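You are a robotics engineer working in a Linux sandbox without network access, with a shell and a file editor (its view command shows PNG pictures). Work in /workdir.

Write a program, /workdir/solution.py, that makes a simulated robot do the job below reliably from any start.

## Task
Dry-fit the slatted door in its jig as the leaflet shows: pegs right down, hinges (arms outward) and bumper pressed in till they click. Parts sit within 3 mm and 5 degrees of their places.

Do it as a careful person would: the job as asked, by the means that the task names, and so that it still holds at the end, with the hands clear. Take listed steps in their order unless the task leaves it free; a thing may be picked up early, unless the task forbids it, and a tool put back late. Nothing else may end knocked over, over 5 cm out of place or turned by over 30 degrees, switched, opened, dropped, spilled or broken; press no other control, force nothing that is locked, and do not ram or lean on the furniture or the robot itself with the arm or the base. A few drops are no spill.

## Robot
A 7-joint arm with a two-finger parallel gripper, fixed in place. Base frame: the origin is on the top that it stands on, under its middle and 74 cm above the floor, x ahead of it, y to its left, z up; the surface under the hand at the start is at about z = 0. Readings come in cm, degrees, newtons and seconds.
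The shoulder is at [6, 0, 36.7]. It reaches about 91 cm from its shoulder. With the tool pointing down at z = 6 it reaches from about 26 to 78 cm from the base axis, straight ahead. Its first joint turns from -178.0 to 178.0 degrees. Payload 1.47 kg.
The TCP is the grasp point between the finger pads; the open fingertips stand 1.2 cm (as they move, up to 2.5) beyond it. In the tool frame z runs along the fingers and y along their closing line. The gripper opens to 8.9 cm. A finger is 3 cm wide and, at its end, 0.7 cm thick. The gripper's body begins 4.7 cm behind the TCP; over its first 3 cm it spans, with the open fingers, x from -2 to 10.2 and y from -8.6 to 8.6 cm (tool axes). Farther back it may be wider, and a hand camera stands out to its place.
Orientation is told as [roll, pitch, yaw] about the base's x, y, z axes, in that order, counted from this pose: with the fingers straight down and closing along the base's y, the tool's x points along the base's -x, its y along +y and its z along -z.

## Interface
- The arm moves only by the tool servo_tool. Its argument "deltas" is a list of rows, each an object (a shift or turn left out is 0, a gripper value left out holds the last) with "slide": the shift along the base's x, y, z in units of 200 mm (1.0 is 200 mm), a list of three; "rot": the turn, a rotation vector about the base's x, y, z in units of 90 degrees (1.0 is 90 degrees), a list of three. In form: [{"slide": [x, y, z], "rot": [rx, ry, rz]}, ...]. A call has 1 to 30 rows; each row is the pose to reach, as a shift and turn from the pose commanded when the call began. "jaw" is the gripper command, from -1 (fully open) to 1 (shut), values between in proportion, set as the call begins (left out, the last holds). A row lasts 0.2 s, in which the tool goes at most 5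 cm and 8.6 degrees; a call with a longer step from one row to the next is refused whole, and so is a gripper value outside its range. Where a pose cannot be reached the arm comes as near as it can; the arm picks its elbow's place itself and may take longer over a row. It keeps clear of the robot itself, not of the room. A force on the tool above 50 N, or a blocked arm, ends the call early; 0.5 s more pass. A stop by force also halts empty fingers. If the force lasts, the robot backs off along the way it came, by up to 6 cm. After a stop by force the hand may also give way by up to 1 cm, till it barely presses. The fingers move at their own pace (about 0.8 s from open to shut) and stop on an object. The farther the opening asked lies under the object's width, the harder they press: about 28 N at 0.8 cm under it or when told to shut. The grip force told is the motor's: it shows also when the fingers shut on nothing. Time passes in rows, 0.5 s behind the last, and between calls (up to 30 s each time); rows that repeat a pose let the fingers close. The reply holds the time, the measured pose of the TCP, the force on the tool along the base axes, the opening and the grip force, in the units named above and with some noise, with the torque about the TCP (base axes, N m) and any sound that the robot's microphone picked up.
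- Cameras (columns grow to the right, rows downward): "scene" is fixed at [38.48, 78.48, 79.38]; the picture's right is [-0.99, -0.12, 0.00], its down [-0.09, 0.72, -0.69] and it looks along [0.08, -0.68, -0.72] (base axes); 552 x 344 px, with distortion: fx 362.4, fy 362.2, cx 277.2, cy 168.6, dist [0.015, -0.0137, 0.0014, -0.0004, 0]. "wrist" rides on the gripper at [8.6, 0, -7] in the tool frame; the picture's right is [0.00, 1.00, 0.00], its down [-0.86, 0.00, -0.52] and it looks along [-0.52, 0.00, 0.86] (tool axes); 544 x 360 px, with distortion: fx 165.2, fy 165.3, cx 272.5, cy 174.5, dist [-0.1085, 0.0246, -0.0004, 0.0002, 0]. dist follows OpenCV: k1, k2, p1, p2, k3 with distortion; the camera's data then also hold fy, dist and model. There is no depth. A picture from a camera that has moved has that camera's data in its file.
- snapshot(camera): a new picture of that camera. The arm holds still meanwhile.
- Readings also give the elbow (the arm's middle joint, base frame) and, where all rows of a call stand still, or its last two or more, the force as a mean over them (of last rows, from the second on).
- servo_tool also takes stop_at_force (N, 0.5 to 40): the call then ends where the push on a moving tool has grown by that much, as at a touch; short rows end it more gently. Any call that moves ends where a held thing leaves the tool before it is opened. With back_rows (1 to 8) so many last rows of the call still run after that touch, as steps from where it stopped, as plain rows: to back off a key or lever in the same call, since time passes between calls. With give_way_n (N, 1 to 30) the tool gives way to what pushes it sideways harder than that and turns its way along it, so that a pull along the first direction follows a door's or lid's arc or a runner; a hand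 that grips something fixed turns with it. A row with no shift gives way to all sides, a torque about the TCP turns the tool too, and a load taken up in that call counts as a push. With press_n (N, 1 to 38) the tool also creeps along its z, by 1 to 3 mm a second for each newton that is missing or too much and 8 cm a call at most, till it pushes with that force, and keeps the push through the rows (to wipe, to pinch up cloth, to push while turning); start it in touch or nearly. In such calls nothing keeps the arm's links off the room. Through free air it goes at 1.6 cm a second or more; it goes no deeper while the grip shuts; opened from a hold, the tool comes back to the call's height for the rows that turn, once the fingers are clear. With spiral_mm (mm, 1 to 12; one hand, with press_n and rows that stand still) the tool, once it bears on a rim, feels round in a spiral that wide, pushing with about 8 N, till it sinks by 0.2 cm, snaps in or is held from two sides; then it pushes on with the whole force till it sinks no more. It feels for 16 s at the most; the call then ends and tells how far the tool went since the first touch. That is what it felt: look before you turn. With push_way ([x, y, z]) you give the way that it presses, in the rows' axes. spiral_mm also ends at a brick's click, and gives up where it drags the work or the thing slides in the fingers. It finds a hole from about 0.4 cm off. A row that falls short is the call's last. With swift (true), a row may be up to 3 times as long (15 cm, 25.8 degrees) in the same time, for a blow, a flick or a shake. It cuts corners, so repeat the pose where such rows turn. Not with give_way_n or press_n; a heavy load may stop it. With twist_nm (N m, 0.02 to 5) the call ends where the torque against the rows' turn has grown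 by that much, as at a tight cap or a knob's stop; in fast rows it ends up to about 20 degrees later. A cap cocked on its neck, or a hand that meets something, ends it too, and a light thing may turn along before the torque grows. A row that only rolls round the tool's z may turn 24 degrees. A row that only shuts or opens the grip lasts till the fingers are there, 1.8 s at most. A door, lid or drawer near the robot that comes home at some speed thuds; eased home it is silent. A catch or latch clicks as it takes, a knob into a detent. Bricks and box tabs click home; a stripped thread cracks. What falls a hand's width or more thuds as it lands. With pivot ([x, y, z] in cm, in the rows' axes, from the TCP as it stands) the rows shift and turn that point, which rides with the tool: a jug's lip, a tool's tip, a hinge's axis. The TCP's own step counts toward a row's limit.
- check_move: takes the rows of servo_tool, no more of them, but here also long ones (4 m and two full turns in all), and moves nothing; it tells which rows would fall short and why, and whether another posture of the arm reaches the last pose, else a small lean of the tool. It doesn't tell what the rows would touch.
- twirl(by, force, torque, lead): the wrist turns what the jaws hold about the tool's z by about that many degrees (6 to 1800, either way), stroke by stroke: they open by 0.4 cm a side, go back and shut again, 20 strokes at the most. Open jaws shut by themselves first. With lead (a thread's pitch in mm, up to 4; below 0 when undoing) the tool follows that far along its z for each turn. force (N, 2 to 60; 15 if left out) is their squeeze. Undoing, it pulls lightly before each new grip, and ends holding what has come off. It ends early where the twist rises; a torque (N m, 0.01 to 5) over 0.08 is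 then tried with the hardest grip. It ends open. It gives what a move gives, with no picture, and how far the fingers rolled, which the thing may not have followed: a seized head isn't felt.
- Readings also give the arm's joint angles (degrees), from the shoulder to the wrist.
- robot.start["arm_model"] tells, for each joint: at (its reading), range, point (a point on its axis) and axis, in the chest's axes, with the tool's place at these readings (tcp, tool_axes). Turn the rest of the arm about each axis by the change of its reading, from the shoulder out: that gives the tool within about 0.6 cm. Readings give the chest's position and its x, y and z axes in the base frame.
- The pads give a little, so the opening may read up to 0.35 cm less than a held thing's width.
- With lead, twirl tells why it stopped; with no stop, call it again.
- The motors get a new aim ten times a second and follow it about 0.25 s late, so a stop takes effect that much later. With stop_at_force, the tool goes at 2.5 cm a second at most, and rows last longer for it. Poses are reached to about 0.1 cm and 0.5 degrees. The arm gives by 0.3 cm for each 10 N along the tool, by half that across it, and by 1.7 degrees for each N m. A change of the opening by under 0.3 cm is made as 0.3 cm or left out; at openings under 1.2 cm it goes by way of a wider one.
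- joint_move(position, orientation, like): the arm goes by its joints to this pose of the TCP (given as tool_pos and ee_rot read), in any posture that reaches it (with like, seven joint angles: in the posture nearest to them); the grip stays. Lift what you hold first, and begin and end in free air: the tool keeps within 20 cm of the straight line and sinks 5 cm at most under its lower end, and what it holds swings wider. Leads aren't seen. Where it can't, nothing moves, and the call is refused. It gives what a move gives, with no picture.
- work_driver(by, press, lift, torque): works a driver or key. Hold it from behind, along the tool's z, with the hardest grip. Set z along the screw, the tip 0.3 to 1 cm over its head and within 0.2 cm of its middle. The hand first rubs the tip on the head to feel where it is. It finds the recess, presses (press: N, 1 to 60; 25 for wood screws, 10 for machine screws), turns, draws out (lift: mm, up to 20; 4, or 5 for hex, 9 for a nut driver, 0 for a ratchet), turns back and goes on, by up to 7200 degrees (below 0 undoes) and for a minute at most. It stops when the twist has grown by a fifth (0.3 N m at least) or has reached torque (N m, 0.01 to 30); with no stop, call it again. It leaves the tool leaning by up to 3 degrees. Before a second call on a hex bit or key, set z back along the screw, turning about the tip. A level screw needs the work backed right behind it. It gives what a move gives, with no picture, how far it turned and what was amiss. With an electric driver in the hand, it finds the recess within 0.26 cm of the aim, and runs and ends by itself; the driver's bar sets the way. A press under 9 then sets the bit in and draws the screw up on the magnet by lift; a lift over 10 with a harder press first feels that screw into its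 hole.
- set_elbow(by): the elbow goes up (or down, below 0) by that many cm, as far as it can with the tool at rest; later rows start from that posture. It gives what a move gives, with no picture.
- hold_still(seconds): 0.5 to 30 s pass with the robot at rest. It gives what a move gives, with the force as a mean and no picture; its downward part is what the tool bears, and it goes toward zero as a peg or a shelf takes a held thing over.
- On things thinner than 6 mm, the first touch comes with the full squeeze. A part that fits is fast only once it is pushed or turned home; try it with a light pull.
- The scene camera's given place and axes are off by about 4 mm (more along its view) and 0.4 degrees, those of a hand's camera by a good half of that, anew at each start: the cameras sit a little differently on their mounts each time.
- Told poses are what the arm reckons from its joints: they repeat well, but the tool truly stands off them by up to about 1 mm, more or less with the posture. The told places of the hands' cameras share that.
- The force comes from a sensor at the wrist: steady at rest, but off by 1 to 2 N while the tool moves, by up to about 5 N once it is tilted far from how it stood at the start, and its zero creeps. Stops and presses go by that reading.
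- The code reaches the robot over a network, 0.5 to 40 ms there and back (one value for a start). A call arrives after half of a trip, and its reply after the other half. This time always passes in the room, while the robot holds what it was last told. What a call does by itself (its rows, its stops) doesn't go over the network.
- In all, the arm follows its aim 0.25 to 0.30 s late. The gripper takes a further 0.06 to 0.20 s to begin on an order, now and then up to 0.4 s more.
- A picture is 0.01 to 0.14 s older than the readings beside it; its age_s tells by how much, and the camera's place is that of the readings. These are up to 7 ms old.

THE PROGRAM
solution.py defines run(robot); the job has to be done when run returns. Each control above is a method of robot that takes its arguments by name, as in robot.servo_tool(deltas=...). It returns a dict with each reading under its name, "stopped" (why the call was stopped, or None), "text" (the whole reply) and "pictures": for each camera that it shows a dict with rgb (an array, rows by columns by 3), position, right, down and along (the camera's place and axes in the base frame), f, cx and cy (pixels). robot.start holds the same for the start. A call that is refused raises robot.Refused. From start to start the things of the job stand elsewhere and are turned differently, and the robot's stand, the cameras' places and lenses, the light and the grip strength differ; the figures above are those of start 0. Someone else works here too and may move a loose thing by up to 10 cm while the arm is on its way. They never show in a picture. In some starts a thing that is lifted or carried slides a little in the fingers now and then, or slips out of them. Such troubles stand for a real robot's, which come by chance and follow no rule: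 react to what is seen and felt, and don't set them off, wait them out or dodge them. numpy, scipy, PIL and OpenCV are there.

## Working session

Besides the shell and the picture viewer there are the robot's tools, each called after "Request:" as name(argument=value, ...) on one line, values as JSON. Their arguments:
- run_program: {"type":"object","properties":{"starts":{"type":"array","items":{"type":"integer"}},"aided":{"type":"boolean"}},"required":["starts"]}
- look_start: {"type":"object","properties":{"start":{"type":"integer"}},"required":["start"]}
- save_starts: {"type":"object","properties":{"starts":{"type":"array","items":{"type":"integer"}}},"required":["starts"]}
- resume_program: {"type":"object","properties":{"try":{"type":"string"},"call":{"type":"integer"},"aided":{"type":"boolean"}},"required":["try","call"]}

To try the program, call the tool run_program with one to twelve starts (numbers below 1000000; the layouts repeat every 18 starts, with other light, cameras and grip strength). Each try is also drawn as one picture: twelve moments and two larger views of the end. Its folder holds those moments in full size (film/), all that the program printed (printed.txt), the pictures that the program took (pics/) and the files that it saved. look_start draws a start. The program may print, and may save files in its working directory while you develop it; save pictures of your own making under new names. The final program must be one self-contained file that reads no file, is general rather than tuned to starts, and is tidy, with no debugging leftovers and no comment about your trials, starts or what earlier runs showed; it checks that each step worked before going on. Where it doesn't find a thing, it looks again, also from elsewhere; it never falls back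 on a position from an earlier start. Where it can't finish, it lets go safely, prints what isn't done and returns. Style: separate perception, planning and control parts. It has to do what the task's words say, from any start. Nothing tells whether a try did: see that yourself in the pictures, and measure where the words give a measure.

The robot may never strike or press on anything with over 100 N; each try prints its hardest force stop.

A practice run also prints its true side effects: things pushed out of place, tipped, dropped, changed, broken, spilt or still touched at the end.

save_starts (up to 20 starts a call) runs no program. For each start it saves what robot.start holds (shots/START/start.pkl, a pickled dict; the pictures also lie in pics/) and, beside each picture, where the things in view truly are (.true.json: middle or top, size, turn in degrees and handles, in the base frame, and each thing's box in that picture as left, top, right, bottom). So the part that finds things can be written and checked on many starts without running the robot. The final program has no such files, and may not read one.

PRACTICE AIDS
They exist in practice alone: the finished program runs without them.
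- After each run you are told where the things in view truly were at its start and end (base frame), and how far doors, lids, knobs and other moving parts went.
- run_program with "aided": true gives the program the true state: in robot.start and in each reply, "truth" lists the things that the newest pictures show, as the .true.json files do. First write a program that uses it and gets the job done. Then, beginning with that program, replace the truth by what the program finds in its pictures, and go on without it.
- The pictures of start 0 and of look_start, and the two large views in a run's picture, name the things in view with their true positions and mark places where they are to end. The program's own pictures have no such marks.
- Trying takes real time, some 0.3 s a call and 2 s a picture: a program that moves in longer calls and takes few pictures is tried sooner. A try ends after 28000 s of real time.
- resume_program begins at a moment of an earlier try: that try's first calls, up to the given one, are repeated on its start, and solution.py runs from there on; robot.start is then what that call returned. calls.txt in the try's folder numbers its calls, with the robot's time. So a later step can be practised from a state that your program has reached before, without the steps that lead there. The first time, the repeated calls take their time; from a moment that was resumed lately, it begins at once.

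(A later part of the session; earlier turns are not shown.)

```bash
cd /workdir && cat src/00_base.py src/10_shape.py src/12_parts.py
```

```text
"""Dry-fits the slatted door in its jig: stiles, rails, pegs, slats, hinges, bumper.

Lengths are in cm, angles in degrees, poses are 4 x 4 matrices in the robot's base frame.
The jig's frame has x from the hinge side to the bumper side and y along the stiles.
"""
import contextlib
import functools
import itertools
import re

import cv2
import numpy as np
from scipy.linalg import block_diag
from scipy.spatial import cKDTree
from scipy.spatial.transform import Rotation

# ======================================================================================
# Geometry
# ======================================================================================

X, Y, Z = np.eye(3)


def unit(v):
    v = np.asarray(v, float)
    return v / np.maximum(np.linalg.norm(v, axis=-1, keepdims=True), 1e-12)


def shift(x=0.0, y=0.0, z=0.0):
    pose = np.eye(4)
    pose[:3, 3] = x, y, z
    return pose


def turn(axis, degrees):
    return twist(np.r_[0, 0, 0, unit(axis) * np.radians(degrees)])


def twist(step):
    """The pose of a shift (first three values) and a rotation vector in radians."""
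    pose = shift(*step[:3])
    pose[:3, :3] = cv2.Rodrigues(np.array(step[3:], float))[0]
    return pose


def frame(x_axis, z_axis, origin=(0, 0, 0)):
    """The pose with this z axis whose x axis lies nearest to the given one."""
    z_axis = unit(z_axis)
    y_axis = unit(np.cross(z_axis, x_axis))
    pose = shift(*origin)
    pose[:3, :3] = np.c_[np.cross(y_axis, z_axis), y_axis, z_axis]
    return pose


def inverse(pose):
    result = np.eye(4)
    result[:3, :3] = pose[:3, :3].T
    result[:3, 3] = -pose[:3, :3].T @ pose[:3, 3]
    return result


def apply(pose, points):
    return np.asarray(points, float) @ pose[:3, :3].T + pose[:3, 3]


def moved(pose, step):
    """The pose shifted and turned about its own origin, along and about the base axes."""
    result = pose.copy()
    result[:3, :3] = twist(step)[:3, :3] @ pose[:3, :3]
    result[:3, 3] += step[:3]
    return result


def difference(pose, start):
    """The step for which moved(start, step) is pose."""
    rotation = Rotation.from_matrix(pose[:3, :3] @ start[:3, :3].T).as_rotvec()
    return np.r_[pose[:3, 3] - start[:3, 3], rotation]


def gap(pose, other):
    """The distance and the angle between two poses."""
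    step = difference(pose, other)
    return np.linalg.norm(step[:3]), np.degrees(np.linalg.norm(step[3:]))


def raised(pose, height):
    return shift(z=height) @ pose


def heading(vector):
    return np.degrees(np.arctan2(vector[1], vector[0]))


def lean(vector):
    """The angle between a direction and straight up."""
    return np.degrees(np.arccos(np.clip(unit(vector)[2], -1, 1)))


def either_way(*values):
    return sorted({sign * value for value in values for sign in (1, -1)})


def wrap(degrees):
    return (degrees + 180) % 360 - 180


# ======================================================================================
# Perception: the shapes of the things
# ======================================================================================

def patch(x0, x1, y0, y1, z, step=1.0):
    """Points spread over a level rectangle."""
    xs, ys = (np.linspace(a, b, int(abs(b - a) / step) + 1) for a, b in ((x0, x1), (y0, y1)))
    return np.array([(x, y, z) for x in xs for y in ys])


def box_points(box, step):
    """Points spread over a box's faces."""
    axes = [np.linspace(a, b, int(np.ceil(abs(b - a) / step)) + 1) for a, b in np.reshape(box, (3, 2))]
    grid = np.stack(np.meshgrid(*axes), -1).reshape(-1, 3)
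    return grid[((grid == grid.min(0)) | (grid == grid.max(0))).any(1)]


class Solid:
    """A union of boxes (x0, x1, y0, y1, z0, z1) and upright cylinders (x, y, radius, z0, z1),
    less the bores, which are given like the cylinders."""

    def __init__(self, boxes=(), rounds=(), bores=()):
        self.boxes = np.sort(np.array(boxes, float).reshape(-1, 3, 2), axis=2)
        self.rounds, self.bores = (np.array(each, float).reshape(-1, 5) for each in (rounds, bores))
        bounds = [*self.boxes, *([(x - r, x + r), (y - r, y + r), (a, b)] for x, y, r, a, b in self.rounds)]
        self.low, self.high = np.min(bounds, axis=(0, 2)), np.max(bounds, axis=(0, 2))
        self.corners = np.array(list(itertools.product(*zip(self.low, self.high))))
        self.middle, self.radius = (self.low + self.high) / 2, np.linalg.norm(self.high - self.low) / 2

    def distance(self, points):
        """Each point's distance from the solid; below zero inside."""
        def nearest(over):
            each = np.linalg.norm(np.maximum(over, 0), axis=-1) + np.minimum(over.max(-1), 0)
            return each.min(1, initial=np.inf)

        def over_rounds(x, y, radius, low, high):
            radial = np.hypot(points[:, :1] - x, points[:, 1:2] - y) - radius
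            return np.stack([radial, np.maximum(low - points[:, 2:], points[:, 2:] - high)], -1)

        over_boxes = np.maximum(self.boxes[:, :, 0] - points[:, None], points[:, None] - self.boxes[:, :, 1])
        whole = np.minimum(nearest(over_boxes), nearest(over_rounds(*self.rounds.T)))
        return np.maximum(whole, -nearest(over_rounds(*self.bores.T[:4], np.inf)))

    def skin(self, step):
        """Points spread over the solid's faces."""
        pieces = [box_points(box, step) for box in self.boxes]
        for x, y, radius, low, high in self.rounds:
            angles = np.radians(np.arange(0, 360, 15))
            ring = np.c_[x + radius * np.cos(angles), y + radius * np.sin(angles), 0 * angles]
            pieces += [ring + z * Z for z in np.linspace(low, high, int((high - low) / step) + 2)]
        return np.concatenate(pieces)

    def hides(self, points, eye):
        """Whether the solid lies between each point and the eye."""
        ray = eye - points
        ray = np.where(np.abs(ray) < 1e-9, 1e-9, ray)
        hidden = np.zeros(len(points), bool)
        a, b = (self.low - points) / ray, (self.high - points) / ray
        near = np.maximum(np.minimum(a, b).max(1), 0) < np.minimum(np.maximum(a, b).min(1), 1)
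        if not near.any():
            return hidden
        points, ray = points[near, None], ray[near, None]
        if len(self.boxes):
            a, b = (self.boxes[:, :, 0] - points) / ray, (self.boxes[:, :, 1] - points) / ray
            hit = np.maximum(np.minimum(a, b).max(2), 0) < np.minimum(np.maximum(a, b).min(2), 1)
            hidden[near] = hit.any(1)
        if len(self.rounds):
            offset = points[..., :2] - self.rounds[:, :2]
            square = (ray[..., :2] ** 2).sum(-1)
            middle = -(offset * ray[..., :2]).sum(-1) / square
            half = np.sqrt(np.maximum(middle ** 2 - ((offset ** 2).sum(-1) - self.rounds[:, 2] ** 2) / square, 0))
            a, b = ((self.rounds[:, k] - points[..., 2]) / ray[..., 2] for k in (3, 4))
            enter = np.maximum(np.maximum(np.minimum(a, b), middle - half), 0)
            hidden[near] |= (enter < np.minimum(np.minimum(np.maximum(a, b), middle + half), 1)).any(1)
        return hidden


class Shape(Solid):
    """A solid with its edges, and with circles (middle, normal, radius) drawn on it for screw heads.
    paint lists (colour, points that show it); twins are the turns that leave the shape as it is.
    Edges under floor lie in shadow and tell nothing."""

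    def __init__(self, boxes=(), rounds=(), bores=(), circles=(), paint=(), twins=(), step=0.3, floor=-np.inf):
        super().__init__(boxes, rounds, bores)
        self.step, self.paint, self.twins = step, paint, [np.eye(4), *twins]
        self.is_round = not len(self.boxes)
        pieces = [self._box_edges(box) for box in self.boxes]
        for x, y, radius, low, high in self.rounds:
            for z, side in ((low, -1), (high, 1)):
                points, along, out = self._ring((x, y, z), Z, radius)
                pieces.append(self._creases(points, along, out, np.tile(side * Z, (len(out), 1))))
        plain = sum(len(piece[0]) for piece in pieces)
        mouths = [((x, y, high), Z, radius) for x, y, radius, _, high in self.bores]
        for middle, normal, radius in [*mouths, *circles]:
            points, along, out = self._ring(middle, normal, radius)
            pieces.append((points, along, np.tile(normal, (len(out), 1))))
        points, along, out = (np.concatenate(column) for column in zip(*pieces))
        keep = np.unique(np.round(np.c_[points / step * 1.5, np.abs(along)]), axis=0, return_index=True)[1]
        keep = np.sort(keep)
        self.points, self.along, self.out = points[keep], along[keep], out[keep]
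        self.telling = np.where(keep < plain, 1.0, 12 * step) * (self.points[:, 2] > floor)
        self.cloud = self.skin(3 * step)

    def _ring(self, middle, normal, radius):
        count = max(16, int(2 * np.pi * radius / self.step))
        angle = np.arange(count) * 2 * np.pi / count
        axes = frame(np.roll(normal, 1), normal)[:3, :3]
        out = np.c_[np.cos(angle), np.sin(angle)] @ axes[:, :2].T
        return middle + radius * out, np.cross(normal, out), out

    def _box_edges(self, box):
        edges = []
        for axis in range(3):
            first, second = (axis + 1) % 3, (axis + 2) % 3
            count = int((box[axis, 1] - box[axis, 0]) / self.step)
            for i, j in itertools.product((0, 1), repeat=2):
                points = np.zeros((count, 3))
                points[:, axis] = np.interp(np.arange(count) + 0.5, (0, count), box[axis])
                points[:, first], points[:, second] = box[first, i], box[second, j]
                ones = np.ones((count, 1))
                axes = np.eye(3)
                edges.append(self._creases(points, ones * axes[axis], ones * axes[first] * (2 * i - 1),
                                           ones * axes[second] * (2 * j - 1)))
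        return [np.concatenate(column) for column in zip(*edges)]

    def _creases(self, points, along, first, second):
        """Keeps the points at which the whole solid has an edge, with the way out of it."""
        ways = np.stack([first + second, first - second, second - first, -first - second], 1)
        free = self.distance((points[:, None] + 0.01 * ways).reshape(-1, 3)).reshape(-1, 4) > 0
        keep = free.sum(1) % 2 == 1
        return points[keep], along[keep], unit((ways * free[..., None]).sum(1)[keep])

    def apart(self, pose, other):
        """How far the shape's corners lie apart at two poses, whichever way round it is taken."""
        corners = self.corners * (Z if self.is_round else 1)
        return min(np.linalg.norm(apply(pose @ twin, corners) - apply(other, corners), axis=1).max()
                   for twin in self.twins)

    def edges(self, eye):
        """The edge points that show from the eye, their directions, their ways out and how telling they are."""
        pieces = [(self.points, self.along, self.out, self.telling)]
        for x, y, radius, low, high in self.rounds:
            away = np.hypot(eye[0] - x, eye[1] - y)
            if away > 1.5 * radius:
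                count = max(3, int((high - low) / self.step))
                heights = np.interp(np.arange(count) + 0.5, (0, count), (low, high))
                for side in (-1, 1):
                    angle = np.arctan2(eye[1] - y, eye[0] - x) + side * np.arccos(radius / away)
                    out = np.tile((np.cos(angle), np.sin(angle), 0), (count, 1))
                    points = radius * out + (x, y, 0) + heights[:, None] * Z
                    pieces.append((points, np.tile(Z, (count, 1)), out, np.ones(count)))
        points, along, out, telling = (np.concatenate(column) for column in zip(*pieces))
        shown = ~self.hides(points + 0.012 * out, eye)
        return points[shown], along[shown], out[shown], telling[shown]


SLAT_ROWS = (-8.35, -4.175, 0.0, 4.175, 8.35)
BOARD_TOP = 1.2
HALF_TURN = turn(Z, 180)


def stile_shape(holes):
    """A stile with its notches toward +x and its laps open upward."""
    boxes = [(-2.5, 2.5, -16, 16, -0.9, -0.3), (-2.5, 1.5, -11.45, 11.45, -0.3, 0.9),
             (-2.5, 2.5, -16, -11.45, -0.3, 0), (-2.5, 2.5, 11.45, 16, -0.3, 0)]
    ends = np.r_[-11.45, np.add.outer(SLAT_ROWS, (-1.05, 1.05)).ravel(), 11.45]
    boxes += [(1.5, 2.5, a, b, -0.3, 0.9) for a, b in ends.reshape(-1, 2)]
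    bores = [(0, y, 0.51, -2, 0) for y in (-13.75, 13.75)] + [(*hole, -0.3, 0.9) for hole in holes]
    return Shape(boxes, bores=bores,
                 paint=[("oak", np.r_[patch(-2, 1, -5, 5, 0.9, 1.5), patch(-1.5, 1.5, -15, 15, 0.3, 3)])])


def jig_shape():
    boxes = [(-14, 14, -18, 18, 0, 2), (-6.92, 6.92, -11.42, 11.42, 2, 2.58)]
    for x, y in itertools.product((-1, 1), repeat=2):
        boxes += [(12.08 * x, 13.62 * x, 8.45 * y, 15 * y, 2, 2.62),
                  (4.45 * x, 11.5 * x, 16.08 * y, 17.58 * y, 2, 2.62)]
    fences = np.r_[patch(-12.85, -12.85, 9.5, 14, 2.6), patch(-10.5, -5.5, 16.8, 16.8, 2.6)]
    paint = [("red", fences), ("red", fences * (1, -1, 1)), ("grey", patch(-5, 5, -10, 10, 2.6, 4)),
             ("fibre", np.r_[patch(-9.5, -9.5, -14, 14, 2, 3), patch(9.5, 9.5, -14, 14, 2, 3)])]
    return Shape(boxes, paint=paint, step=0.4, floor=0.1)


JIG = jig_shape()
HINGE_STILE = stile_shape([(-0.7, y, 1.32) for y in (-7.8, 7.8)])
BUMPER_STILE = stile_shape([(-0.6, 0, 0.52)])
RAIL = Shape([(-12, 12, -2.25, 2.25, 0, 0.9), (-6.95, 6.95, -2.25, 2.25, -0.9, 0)],
             bores=[(x, 0, 0.51, -2, 0.9) for x in (-9.5, 9.5)],
             paint=[("oak", patch(-11, 11, -1.4, 1.4, 0.9, 2))], twins=[HALF_TURN])
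SLAT = Shape([(-7.95, 7.95, -1, 1, -0.58, 0.58)], paint=[("walnut", patch(-7.4, 7.4, -0.5, 0.5, 0.6))],
             twins=[HALF_TURN, turn(X, 180), turn(Y, 180)])
PEG = Shape(rounds=[(0, 0, 0.47, -1.8, 1.8)], paint=[("beech", np.outer(np.linspace(-0.3, 1.6, 6), Z))],
            twins=[turn(X, 180)], step=0.15)
HINGE = Shape([(0.48, 1.83, -2.28, 2.28, 0.02, 0.2), (-1.05, 0.18, -0.62, 0.62, 0.1, 5.03),
               (-1.42, -1.2, -1.54, 1.54, 2.78, 4.42)], [(0, 0, 1.2, -0.95, 0.12)],
              circles=[((1.13, y, 0.24), Z, 0.31) for y in (-1.73, 1.73)]
              + [((0.28, 0, z), X, 0.33) for z in (2.48, 4.26)],
              paint=[("steel", np.r_[patch(1.2, 1.2, -1.2, 1.2, 0.2, 0.6), [(-0.4, 0, z) for z in (1.5, 3, 4.5, 5)]])],
              step=0.15)
BUMPER = Shape(rounds=[(0, 0, 0.78, 0.02, 0.98), (0, 0, 0.44, -0.86, 0.02)],
               paint=[("black", np.concatenate([patch(-0.3, 0.3, -0.3, 0.3, z, 0.3) for z in (0.35, 0.7)]
                                               + [patch(-0.1, 0.1, -0.1, 0.1, z, 0.2) for z in (-0.65, -0.5, -0.35)]))],
               step=0.12)
SLAT_BOARD = Shape([(-13, 13, -16, 16, 0, 1.2), (-12, 4, -6, -3, 1.2, 2.5), (-11, 12, -14.5, -8.5, 1.2, 2.5)],
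                   bores=[(x, -4.5, 0.53, 1.2, 2.5) for x in (-10, -6, -2, 2)]
                   + [(x, -11.5, radius, 1.2, 2.5) for x, radius in ((-7.5, 1.35), (1.5, 1.35), (9, 0.55))],
                   paint=[("green", np.r_[patch(-12, 12, -7.2, -7.2, 1.2, 2), patch(6, 12, -6, -2, 1.2, 2)]),
                          ("fibre", np.r_[patch(-10, 11, -14, -9, 2.5, 3), patch(-11, 3, -5.5, -3.5, 2.5, 2)])],
                   step=0.4, floor=0.1)
FRAME_BOARD = Shape([(-14.5, 14.5, -17, 17, 0, 1.2)], paint=[("green", patch(-14, 14, -16.5, 16.5, 1.2, 1.5))],
                    twins=[HALF_TURN], step=0.4, floor=0.1)
ROBOT_STAND = Solid([(-16, 14, -13, 21.5, 6.5, 10)], [(6, 0, 6.5, 10, 44), (0, 0, 10, 0, 7), (-12, 16, 4, 10, 100)])


class Body:
    """A shape at a pose."""

    def __init__(self, shape, pose):
        self.shape, self.pose = shape, pose

    @property
    def place(self):
        return self.pose[:3, 3]

    def distance(self, points, within=3.0):
        """Each point's distance from the body; told only roughly where it is over within."""
        local = apply(inverse(self.pose), points)
        result = np.maximum(self.shape.low - local, local - self.shape.high).max(1)
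        near = result < within
        if near.any():
            result[near] = self.shape.distance(local[near])
        return result

    def hides(self, points, eye):
        back = inverse(self.pose)
        return self.shape.hides(apply(back, points), apply(back, eye))


def finger_reach(opening):
    """How far the fingertips stand beyond the TCP at this opening."""
    return float(np.interp(opening, (0, 1, 2, 3.5, 5, 6, 7, 8, 8.9),
                           (2.43, 2.49, 2.51, 2.46, 2.3, 2.12, 1.88, 1.56, 1.22)))
```

```bash
cd /workdir && cat src/50_plan.py src/48_grasps.py
```

```text
def sagging(poses, first, last, is_clear):
    """A level way, lowered wherever there is room, but not under the heights of its ends."""
    heights = np.array([pose[2, 3] for pose in poses])
    spare = heights - np.linspace(first, last, len(poses))
    for k, pose in enumerate(poses):
        blocked = (drop for drop in np.arange(1, spare[k] + 1) if not is_clear(raised(pose, -drop)))
        spare[k] = next(blocked, spare[k] + 1) - 1
    steps = np.maximum(np.abs(np.subtract.outer(*[np.arange(len(poses))] * 2)) - 1, 0)
    return [raised(pose, -drop) for pose, drop in zip(poses, np.maximum((spare + 2 * steps).min(1), 0))]


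class Move:
    """A planned pick and place: the part taken as standing at stance, and set down at target."""

    def __init__(self, part, grasp, stance, target, cost):
        self.part, self.grasp, self.stance, self.target, self.cost = part, grasp, stance, target, cost


class Planner:
    """Chooses where to look from, how to take a part, and which way to go.
    It shuns the grasps that have missed at a place, and the shoves that have left a part there."""

    def __init__(self, kinematics, bench):
        self.kinematics, self.bench = kinematics, bench
        self.misses, self.shoves = [], []

    def posture(self, tool):
        """The joints for a pose of the tool, if it is within reach and the arm keeps off everything."""
        joints = self.kinematics.posture(tool)
        if joints is None or self.bench.jig is None:
            return joints
        places = self.kinematics.chain(joints)[1][2:6]
        links = np.concatenate([np.linspace(a, b, 6) for a, b in zip(places, places[1:])])
        return joints if self.bench.room(links, self.bench.bodies).min() > 7 else None

    def lookout(self, point, height, now, earlier=()):
        """A pose of the tool that shows the point from about that high, unlike the earlier views."""
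        options = []
        for facing, ahead, aside in itertools.product(range(0, 360, 30), (-0.1, 0.15, 0.45), either_way(0, 0.45, 0.9)):
            spun = turn(Z, heading(self.bench.jig.pose[:3, 0]) + facing)
            ray = apply(spun, (ahead, aside, -1))
            cost = 3 * (ahead - 0.15) ** 2 + aside ** 2 + 0.25 * (1 + spun[:3, 0] @ now[:3, 0])
            for view in earlier:
                cost += 1.2 * np.exp(-(np.linalg.norm(unit(ray) - unit(point - view.eye)) / 0.4) ** 2)
                cost += 0.4 * max(0, -spun[:3, 0] @ view.tool[:3, 0]) ** 2
            for more in (0, 3, 7):
                tool = shift(*(point - (height + more) * ray)) @ spun @ FINGERS_DOWN @ shift(*-WRIST_CAMERA)
                options.append((cost + 0.15 * more, tool))
        hand = hand_points(FULLY_OPEN)
        for _, tool in sorted(options, key=lambda option: option[0]):
            joints = self.posture(tool) if self.bench.room(apply(tool, hand)).min() > 1.5 else None
            if joints is not None and joints[3] < 171:
                return tool
        return None

    def ascent(self, end, height):
        """Poses from an end of a path up to a height. Near the robot they first lead away from its stand."""
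        rise, out = max(0, height - end[2, 3]), self.kinematics.outward(end[:3, 3])
        aside = min(rise, 3) * (np.linalg.norm(out) < 30)
        clear = shift(*(aside * (unit(out) + Z))) @ end
        return [clear, raised(clear, rise - aside)]

    def path(self, joints, start, goal, goal_joints, opening, part=None):
        """Poses from start to goal: up, across as low as is safe, and down. part is in the hand."""
        def is_clear(*poses):
            swept = np.concatenate([apply(pose, points) for pose in poses])
            return swept[:, 2].min() > floor and self.bench.room(swept, [part]).min() > margin

        points, margin, floor = hand_points(opening), 1.5, 9.5
        if part:
            points = np.r_[points, apply(inverse(start) @ part.pose, part.shape.cloud)]
            margin, floor = 1.0, 6.2 if any(map(self.bench.missing, KINDS)) else 3.0 if part.kind.is_small else 4.5
        lowest = min(start[2, 3], goal[2, 3])
        for height in lowest + np.array([0, 1, 2, 3, 4.5, 6, 8, 11, 15, 20]):
            up, down = self.ascent(start, height), self.ascent(goal, height)[::-1]
            across = [up[1], *self.kinematics.route(joints, up[1], down[0], goal_joints)]
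            if is_clear(*across):
                break
        if part and part.kind.is_small:
            across = sagging(across, up[0][2, 3], down[1][2, 3], is_clear)
        return [up[0], *across, down[1], goal]

    def _tightness(self, tool, grasp, part, at, least=0.08):
        """What it costs to come in or go out with the open hand around the part; None where there is no room."""
        fingers = finger_points(round(grasp.opening, 1))
        body = apply(tool, np.r_[HAND_BODY, fingers[fingers[:, 2] < -1.5]])
        if body[:, 2].min() < 0.5 or not self.kinematics.spans(tool):
            return None
        near = np.r_[finger_points(round(grasp.width, 1)), fingers, fingers - 1.5 * Z, fingers - 3.5 * Z]
        room = self.bench.room(apply(tool, near[near[:, 2] > -4]), [part]).min()
        if room < least:
            return None
        far = min(self.bench.room(body, [part]).min(), Body(part.shape, at).distance(body).min())
        joints = self.posture(tool) if far > 0.5 else None
        if joints is None or self.posture(backed(tool, 5)) is None:
            return None
        return 2 * max(0, 0.3 - room) + 0.5 * max(0, 1.2 - far) + 0.03 * max(0, 15 - self.kinematics.slack(joints))

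    def stances(self, part):
        """The poses that the part may be taken to stand at, with their costs."""
        if not part.shape.is_round:
            return [(part.pose, 0)]
        axis = part.pose[:3, 2]
        if lean(axis) < 25 or lean(axis) > 155:
            axis = axis * np.sign(axis[2]) if len(part.shape.twins) > 1 else axis
            upright = frame(self.bench.jig.pose[:3, 0], axis, part.place)
            return [(upright @ turn(Z, spin), 0) for spin in (0, 90, 45, 135)]
        return [(frame(-Z, axis, part.place) @ twin @ turn(Z, roll), abs(roll) / 20)
                for twin in part.shape.twins for roll in either_way(0, 18, 36)]

    def _ways_to_take(self, part, grasps):
        """The grasps with the part's stances, as (cost, grasp, stance); cheapest first."""
        failed = [grasp for grasp, place in self.misses if grasp in grasps and np.linalg.norm(place - part.place) < 2]
        ways = [(grasp.cost + cost + sum(map(grasp.is_like, failed)), grasp, stance)
                for grasp in grasps for stance, cost in self.stances(part)
                if lean(-(stance @ grasp.entry)[:3, 2]) < 70]
        return sorted(ways, key=lambda way: way[0])

    def move(self, part, grasps, targets, most_tilt=80, leads_on=None):
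        """The cheapest way to bring the part to one of the targets (pose, cost), or None.
        leads_on tells, by a target's number, whether it is of any use."""
        def end(grasp, k):
            return targets[k][0] @ inverse(grasp.held)

        def can_turn_to(grasp, k):
            key = k, *grasp.held[:3, :3].round(2).flat
            if key not in reached:
                tool = end(grasp, k)
                reached[key] = apply(tool, HAND_BODY)[:, 2].min() > 0 and self.posture(tool) is not None
            return reached[key]

        best, tried, reached = None, 0, {}
        downward, useful = np.array([target[2, :3] for target, _ in targets]), np.ones(len(targets), bool)
        for least, grasp, stance in self._ways_to_take(part, grasps):
            if tried > 24 or best and (least > best.cost or tried > 8):
                break
            tool = stance @ grasp.entry
            fitting = np.flatnonzero(useful & (-downward @ grasp.held[2, :3] > np.cos(np.radians(most_tilt))))
            taking = self._tightness(tool, grasp, part, stance) if len(fitting) else None
            if taking is None:
                continue
            ends = sorted((targets[k][1] + self._strain(end(grasp, k), tool), k) for k in fitting)
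            for cost, k in itertools.islice(((cost, k) for cost, k in ends if can_turn_to(grasp, k)), 12):
                leaving = self._tightness(end(grasp, k), grasp, part, targets[k][0])
                if leaving is not None and leads_on:
                    useful[k] = leads_on(k)
                if leaving is not None and useful[k]:
                    tried += 1
                    cost += least + taking + leaving
                    if not best or cost < best.cost:
                        best = Move(part, grasp, stance, targets[k][0], cost)
                    break
        return best

    def _strain(self, tool, before):
        """What a pose of the tool costs: fingers that point back at the robot, and turning on the way."""
        out = unit(self.kinematics.outward(tool[:3, 3]))
        return 0.5 * (np.linalg.norm(tool[:2, 2]) - tool[:3, 2] @ out) + gap(tool, before)[1] / 600

    def into_seat(self, part, seat):
        pose = seat.pose(self.bench.jig)
        if part.shape.is_round:
            targets = [(pose @ turn(Z, spin), 0.2 * (spin % 90 > 0)) for spin in range(0, 360, 45)]
        else:
            targets = [(pose @ twin, 0) for twin in part.shape.twins if twin[2, 2] > 0]
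        return self.move(part, FROM_ABOVE[part.kind], targets)

    def prod(self, spot, now, part):
        """The tool's pose for pressing the shut fingertips straight down on a spot of the part."""
        for pitch, spin in itertools.product((0, 10, 20), (0, 90, -90, 180, 45, -45, 135, -135)):
            tool = tool_pose(spot, heading(np.cross(Z, now[:3, 1])) + 180 + spin) @ shift(z=-finger_reach(0))
            out = self.kinematics.outward(spot)
            tool = shift(*spot) @ turn(np.cross(Z, out), pitch) @ shift(*-spot) @ tool
            if self.bench.room(apply(tool, hand_points(0)), [part]).min() > 0.3 and self.posture(tool) is not None:
                return tool
        return None

    def free_spots(self, part):
        """On each board the two open places that are handiest for the arm, with what it costs to go there."""
        chosen, disc = [], patch(-1, 1, -1, 1, 0, 0.25) * (part.shape.radius + 2.5)
        for board in self.bench.boards:
            spots = [spot for spot in apply(board.pose, patch(-7, 7, -9, 9, BOARD_TOP, 3.5))
                     if self.bench.room(spot + disc + Z, [part]).min() > 0.9]
            spots.sort(key=lambda spot: abs(np.linalg.norm(self.kinematics.outward(spot)) - 48)
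                       + 0.2 * np.linalg.norm(spot - part.place))
            chosen += spots[:1] + [spot for spot in spots if np.linalg.norm(spot - spots[0]) > 8][:1]
        return [(spot, np.linalg.norm(spot - part.place) / 60) for spot in chosen]

    def stand_up(self, part, spots):
        """A move that stands a lying part on its foot at one of the spots."""
        targets = [(shift(*spot) @ turn(Z, spin) @ part.kind.rests[0], cost)
                   for spot, cost in spots for spin in range(0, 360, 30)]
        return spots and self.move(part, FROM_THE_SIDE[part.kind], targets, 66)

    def lay_out(self, part, spots):
        """A move that lays a part at one of the spots, turned so that it can be stood up from there.
        A bumper that stands on its head is let go leaning so far that it tips onto its side."""
        @functools.lru_cache(maxsize=None)
        def can_stand_up(number):
            place, bed, _ = beds[number]
            for wobble in either_way(6):
                lies, part.pose = part.pose, place @ turn(Z, wobble) @ bed
                sequel, part.pose = self.stand_up(part, spots), lies
                if not sequel:
                    return False
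            return True

        beds = [(shift(*spot) @ turn(Z, heading(self.kinematics.outward(spot)) + off), bed,
                 cost + abs(abs(off) - 90) / 400 + lean(bed[:3, 2]) / 40)
                for spot, cost in spots for bed in part.kind.beds
                for off in range(-180, 180, 15 if part.kind is BUMPERS else 45)]
        tipping = part.kind is BUMPERS and lean(part.pose[:3, 2]) > 150
        rolls = (UPRIGHT, HALF_TURN) if part.shape.is_round else (UPRIGHT,)
        targets = [(place @ (resting(BUMPER, turn(Y, 118)) if tipping else bed) @ roll, cost)
                   for place, bed, cost in beds for roll in rolls]
        plan = functools.partial(self.move, part, FROM_THE_SIDE[part.kind], targets, 66 if tipping else 58)
        return beds and (plan(lambda k: can_stand_up(k // len(rolls))) or plan())

    def fetch(self, part, spots):
        """A move that lifts a bar off the table or its perch and lays it at one of the spots, the hand unturned."""
        grasps = FROM_ABOVE[part.kind] if part.is_perched else BY_AN_END.get(part.kind, [])
        for cost, grasp, stance in self._ways_to_take(part, grasps):
            tool = stance @ grasp.entry
            for spot, _ in spots if self._tightness(tool, grasp, part, stance) is not None else ():
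                target = frame((tool @ grasp.held)[:3, 0], Z, spot) @ part.kind.rests[0]
                if self._tightness(target @ inverse(grasp.held), grasp, part, target) is not None:
                    return Move(part, grasp, stance, target, cost)
        return None

    def _ways_to_shove(self, point, lengths):
        """The level ways from a point that keep off the table's edges, each with how often it has been in vain."""
        for facing, length in itertools.product(range(0, 360, 15), lengths):
            way = length * turn(Z, heading(self.bench.jig.pose[:3, 0]) + facing)[:3, 0]
            before, after = np.abs(apply(inverse(self.bench.origin), np.array([point, point + way]))[:, :2])
            if (after < np.maximum((52, 15), before + 0.1)).all():
                yield way, sum(np.linalg.norm(point - spot) < 1.5 and unit(way) @ unit(other) > 0.9
                               for spot, other in self.shoves)

    def _room_along(self, points, way, part):
        """The least room that the points have on a straight way, the part aside."""
        swept = points + np.linspace(0, 1, 2 + int(2 * np.linalg.norm(way)))[:, None, None] * way
        return self.bench.room(swept.reshape(-1, 3), [part]).min()

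    def rake(self, part):
        """The tool's pose for setting the shut fingertips behind a part that is hemmed in,
        and the way to push it into the open; None if there is no such way."""
        floor, pushes = apply(part.pose, part.shape.cloud)[:, 2].min(), []
        middle, tips = np.r_[part.middle[:2], floor + 0.4], finger_points(0)[finger_points(0)[:, 2] > -0.5]
        around = middle + patch(-1, 1, -1, 1, 0.4, 0.2) * (part.shape.radius + 1.5, part.shape.radius + 1.5, 1)
        for way, repeats in self._ways_to_shove(middle, (2, 3.5, 5.5, 8, 11, 15)):
            if self._room_along(middle[None], way, part) > 0.2:
                hemmed = np.mean(self.bench.room(around + way, [part]) < 0.3)
                far = abs(np.linalg.norm(self.kinematics.outward(middle + way)) - 48)
                pushes.append((10 * hemmed + 0.06 * np.linalg.norm(way) + 0.02 * far + 3 * repeats, way))
        for _, way in sorted(pushes, key=lambda push: push[0]):
            for up, spin, back, aside in itertools.product((-0.1, 0.1, 0.25), (90, 0), (1.7, 2.3, 2.9, 3.7),
                                                           (0, -0.35, 0.35, -0.7, 0.7)):
                tool = backed(frame(way, Z, middle) @ shift(-back, aside, up) @ turn(Z, spin) @ FINGERS_DOWN,
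                              finger_reach(0))
                stroke, points = way + (back - 1.5) * unit(way), apply(tool, tips)
                if part.distance(points).min() < 0.2 or self._room_along(points, stroke, part) < 0.05:
                    continue
                for tool in (tool, tool @ HALF_TURN):
                    if self._can_stroke(tool, stroke, part):
                        self.shoves.append((middle, way))
                        return tool, stroke
        return None

    def _can_stroke(self, tool, stroke, part):
        return (all(self.posture(end) is not None for end in (tool, backed(tool, 3), shift(*stroke) @ tool))
                and self._room_along(apply(tool, HAND_BODY), stroke, part) > 0.5)

    def drag(self, part):
        """The tool's pose for pressing the shut fingertips on a wooden part that is hemmed in or out of reach,
        and the way to draw it to where it can be taken, or at least toward there; None if there is no such way."""
        def remoteness(way):
            return max(0, abs(np.linalg.norm(self.kinematics.outward(part.middle + way)) - 48) - 17)

        def stays_up(way):
            spots = apply(inverse(self.bench.jig.pose), part.middle + np.array([way, way + 2.5 * unit(way)]))
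            return part.is_on_table or self.bench.ground(spots[:, :2]).min() > 0

        def frees(way):
            pose = shift(*way) @ part.pose
            return any(self._tightness(pose @ grasp.entry, grasp, part, pose, 0.3) is not None for grasp in grasps)

        def gains(way):
            return remoteness(way) < remoteness(0 * way) - 2

        grasps = FROM_ABOVE[part.kind] + (BY_AN_END.get(part.kind, []) if part.is_on_table else [])
        cloud = apply(part.pose, part.shape.cloud)
        cloud[:, 2] = np.maximum(cloud[:, 2], 0 if part.is_on_table else BOARD_TOP) + 0.75
        least = min(0.7, self.bench.room(cloud, [part]).min()) - 0.1
        ways = sorted(self._ways_to_shove(part.middle, (3, 6, 9, 12, 16)),
                      key=lambda entry: remoteness(entry[0]) + 0.2 * np.linalg.norm(entry[0]) + 6 * entry[1])
        for helps, (way, _) in itertools.product((frees, gains), ways):
            if stays_up(way) and helps(way) and self._room_along(cloud, way, part) > least:
                tool = next((tool for tool in self._presses(part) if self._can_stroke(tool, way, part)), None)
                if tool is not None:
                    self.shoves.append((part.middle, way))
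                    return tool, way
        return None

    def _presses(self, part):
        """Poses of the tool with the shut fingertips on a wooden part's top; the most upright first."""
        long = np.eye(3)[np.argmax(part.shape.high)]
        for pitch, along in itertools.product((0, 15, -15, 25, -25, 32, 40, 48), (0, 2.5, -2.5, 5, -5, 6.5, -6.5)):
            spot = apply(part.pose, part.shape.high[2] * Z + along * long)
            tool = tool_pose(spot, heading(-self.kinematics.outward(spot)), -pitch)
            yield tool @ shift(1.5 * np.sign(pitch), 0, -finger_reach(0))
class Grasp:
    """A way to take a part: the tool comes to entry (in the part's frame) with that opening,
    and once it has shut to width the part stands at held (in the tool's frame)."""

    def __init__(self, entry, opening, held, width, cost):
        self.entry, self.opening, self.held, self.width, self.cost = entry, opening, held, width, cost

    def is_like(self, other):
        _, closing, way = (self.entry[:3, :3] * other.entry[:3, :3]).sum(0)
        return min(abs(closing), way) > 0.97 and gap(self.entry, other.entry)[0] < 1.5


def grasps_of(shape, closings, spots, pitches, depths, asides=(0,), rolls=(0,), spare=0.65):
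    """Grasps whose fingertips go a depth past a spot, pitched about the closing line from the part's top
    (from its -x side, if they close on its ends) and set aside along their width.
    With a roll the fingers come askew about the part's z axis and turn the part as they shut."""
    skin, grasps = shape.skin(0.7 * shape.step), []

    def between(tips, margin):
        local = apply(inverse(tips), skin)
        return local[(np.abs(local[:, 0]) < 1.5 + margin) & (local[:, 2] < margin)]

    def tool_at(tips, points, width):
        return tips @ shift(0, (points[:, 1].min() + points[:, 1].max()) / 2, -finger_reach(width))

    for closing, spot, pitch, depth, aside in itertools.product(closings, spots, pitches, depths, asides):
        way = apply(turn(closing, pitch), X if closing[2] else -Z)
        tips = frame(np.cross(closing, way), way, spot) @ shift(aside, 0, depth)
        sure, maybe = between(tips, -0.1), between(tips, 0.15)
        if len(sure) < 4 or np.ptp(maybe[:, 1]) - np.ptp(sure[:, 1]) > 0.1 or sure[:, 2].min() < -5:
            continue
        width = np.ptp(sure[:, 1])
        faces = [sure[np.abs(sure[:, 1] - side) < 0.05] for side in (sure[:, 1].min(), sure[:, 1].max())]
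        bearing = min(np.ptp(face[:, ::2], axis=0).sum() for face in faces)
        cost = (2 / (0.2 + bearing) + 0.1 * np.linalg.norm((spot - shape.middle)[:2]) + 0.2 * abs(aside)
                + 0.025 * min(abs(pitch), 30) + (spare < 0.4))
        for roll, flip in itertools.product(rolls, (np.eye(4), HALF_TURN)):
            askew = shift(*spot) @ turn(Z, roll) @ inverse(shift(*spot)) @ tips
            swept = between(askew, 0.15)
            grasps.append(Grasp(tool_at(askew, swept, width) @ flip, np.ptp(swept[:, 1]) + 2 * spare,
                                inverse(tool_at(tips, sure, width) @ flip), width, cost + 0.025 * abs(roll)))
    return grasps


def stile_grasps(shape):
    return grasps_of(shape, [X], [(0, y, 0.9) for y in either_way(0, 2.09, 4.18, 6.26)], either_way(0, 15), (0.95, 0.6))


def end_grasps(shape, places):
    """Slanting grasps toward a bar's ends, in which the pads' lower corners bite that far under its top."""
    spots = [(x, 0, shape.high[2]) for x in either_way(*places)]
    grasps = [grasp for pitch in np.radians((30, 45, 55)) for bite in (0.95, 0.7, 0.5)
              for grasp in grasps_of(shape, [Y], spots, either_way(np.degrees(pitch)),
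                                     [(bite - 1.5 * np.sin(pitch)) / np.cos(pitch)], rolls=either_way(0, 15, 28, 33),
                                     spare=0.45)]
    return [grasp for grasp in grasps if grasp.opening < 7.4]


BY_AN_END = {RAILS: end_grasps(RAIL, (3, 6, 8.5)), SLATS: end_grasps(SLAT, (1.5, 5))}
FROM_ABOVE = {
    HINGE_STILES: stile_grasps(HINGE_STILE),
    BUMPER_STILES: stile_grasps(BUMPER_STILE),
    RAILS: grasps_of(RAIL, [Y], [(x, 0, 0.9) for x in either_way(0, 2, 4)], either_way(0, 15), (0.95, 0.6)),
    SLATS: grasps_of(SLAT, [Y], [(x, 0, 0.58) for x in either_way(0, 2.5, 4.8)], either_way(0, 15), (0.85, 0.5),
                     spare=0.55),
    PEGS: grasps_of(PEG, [Y], [(0, 0, 1.8)], either_way(0, 10, 20), (1.4, 1.0)),
    HINGES: grasps_of(HINGE, [X, Y], [(-0.5, 0, 5.03)], either_way(0, 15, 25), (2.1,)),
    BUMPERS: (grasps_of(BUMPER, [Y], [(0, 0, 0.98)], either_way(0, 10), (0.72, 0.5))
              + grasps_of(BUMPER, [Y], [(0, 0, 0.98)], either_way(22), (0.6, 0.45), either_way(1))),
}
FROM_THE_SIDE = {
    PEGS: (grasps_of(PEG, [Y], [(0, 0, z) for z in (0, 0.8, 1.5)], either_way(30, 45, 60, 90),
                     (-0.9, -0.6, -0.3, 0, 0.25))
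           + grasps_of(PEG, [Z], [(0, 0, 0)], [0], (0.25, 0), either_way(0, 1.0, 1.3))
           + grasps_of(PEG, [Y], [(0, 0, z) for z in either_way(0, 1.5)], [90], (0.25,), spare=0.25)),
    HINGES: (grasps_of(HINGE, [X, Y], [(-0.45, 0, 3.6)], either_way(35, 45, 55, 65, 75, 90, 105),
                       (-0.75, -0.5, -0.25, 0.1, 0.5, 0.9), rolls=either_way(0, 12, 24), spare=0.5)
             + grasps_of(HINGE, [Z], [(0, 0, 0)], either_way(180, 168, 156, 144), (-0.45, -0.65), either_way(0, 0.8),
                         spare=0.5)),
    BUMPERS: (grasps_of(BUMPER, [Y], [(0, 0, 0.5)], either_way(26, 30), (0.18, 0.11, 0.04), either_way(0.8, 0.9))
              + grasps_of(BUMPER, [Y], [(0, 0, 0.5)], either_way(60, 75, 90, 105, 120, 135), (0.55, 0.35, 0.2),
                          either_way(0, 0.9, 1.4), spare=0.45)
              + grasps_of(BUMPER, [Y], [(0, 0, 0.5)], either_way(170, 180), (0.3, 0.05), either_way(0.9))
              + grasps_of(BUMPER, [Z], [(0, 0, 0)], [0], (0.55, 0.3), either_way(0, 0.6, 1.1))
              + grasps_of(BUMPER, [Y], [(0, 0, 0.5)], [90], (0.35,), either_way(0, 0.6, 1.3), spare=0.22)
              + grasps_of(BUMPER, [Z], [(0, 0, 0)], [0], (0.3, -0.2), either_way(0, 0.6, 1.3), spare=0.22)
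              + grasps_of(BUMPER, [Z], [(0, 0, 0.5)], [0], (-0.35, -0.5))),
}
```

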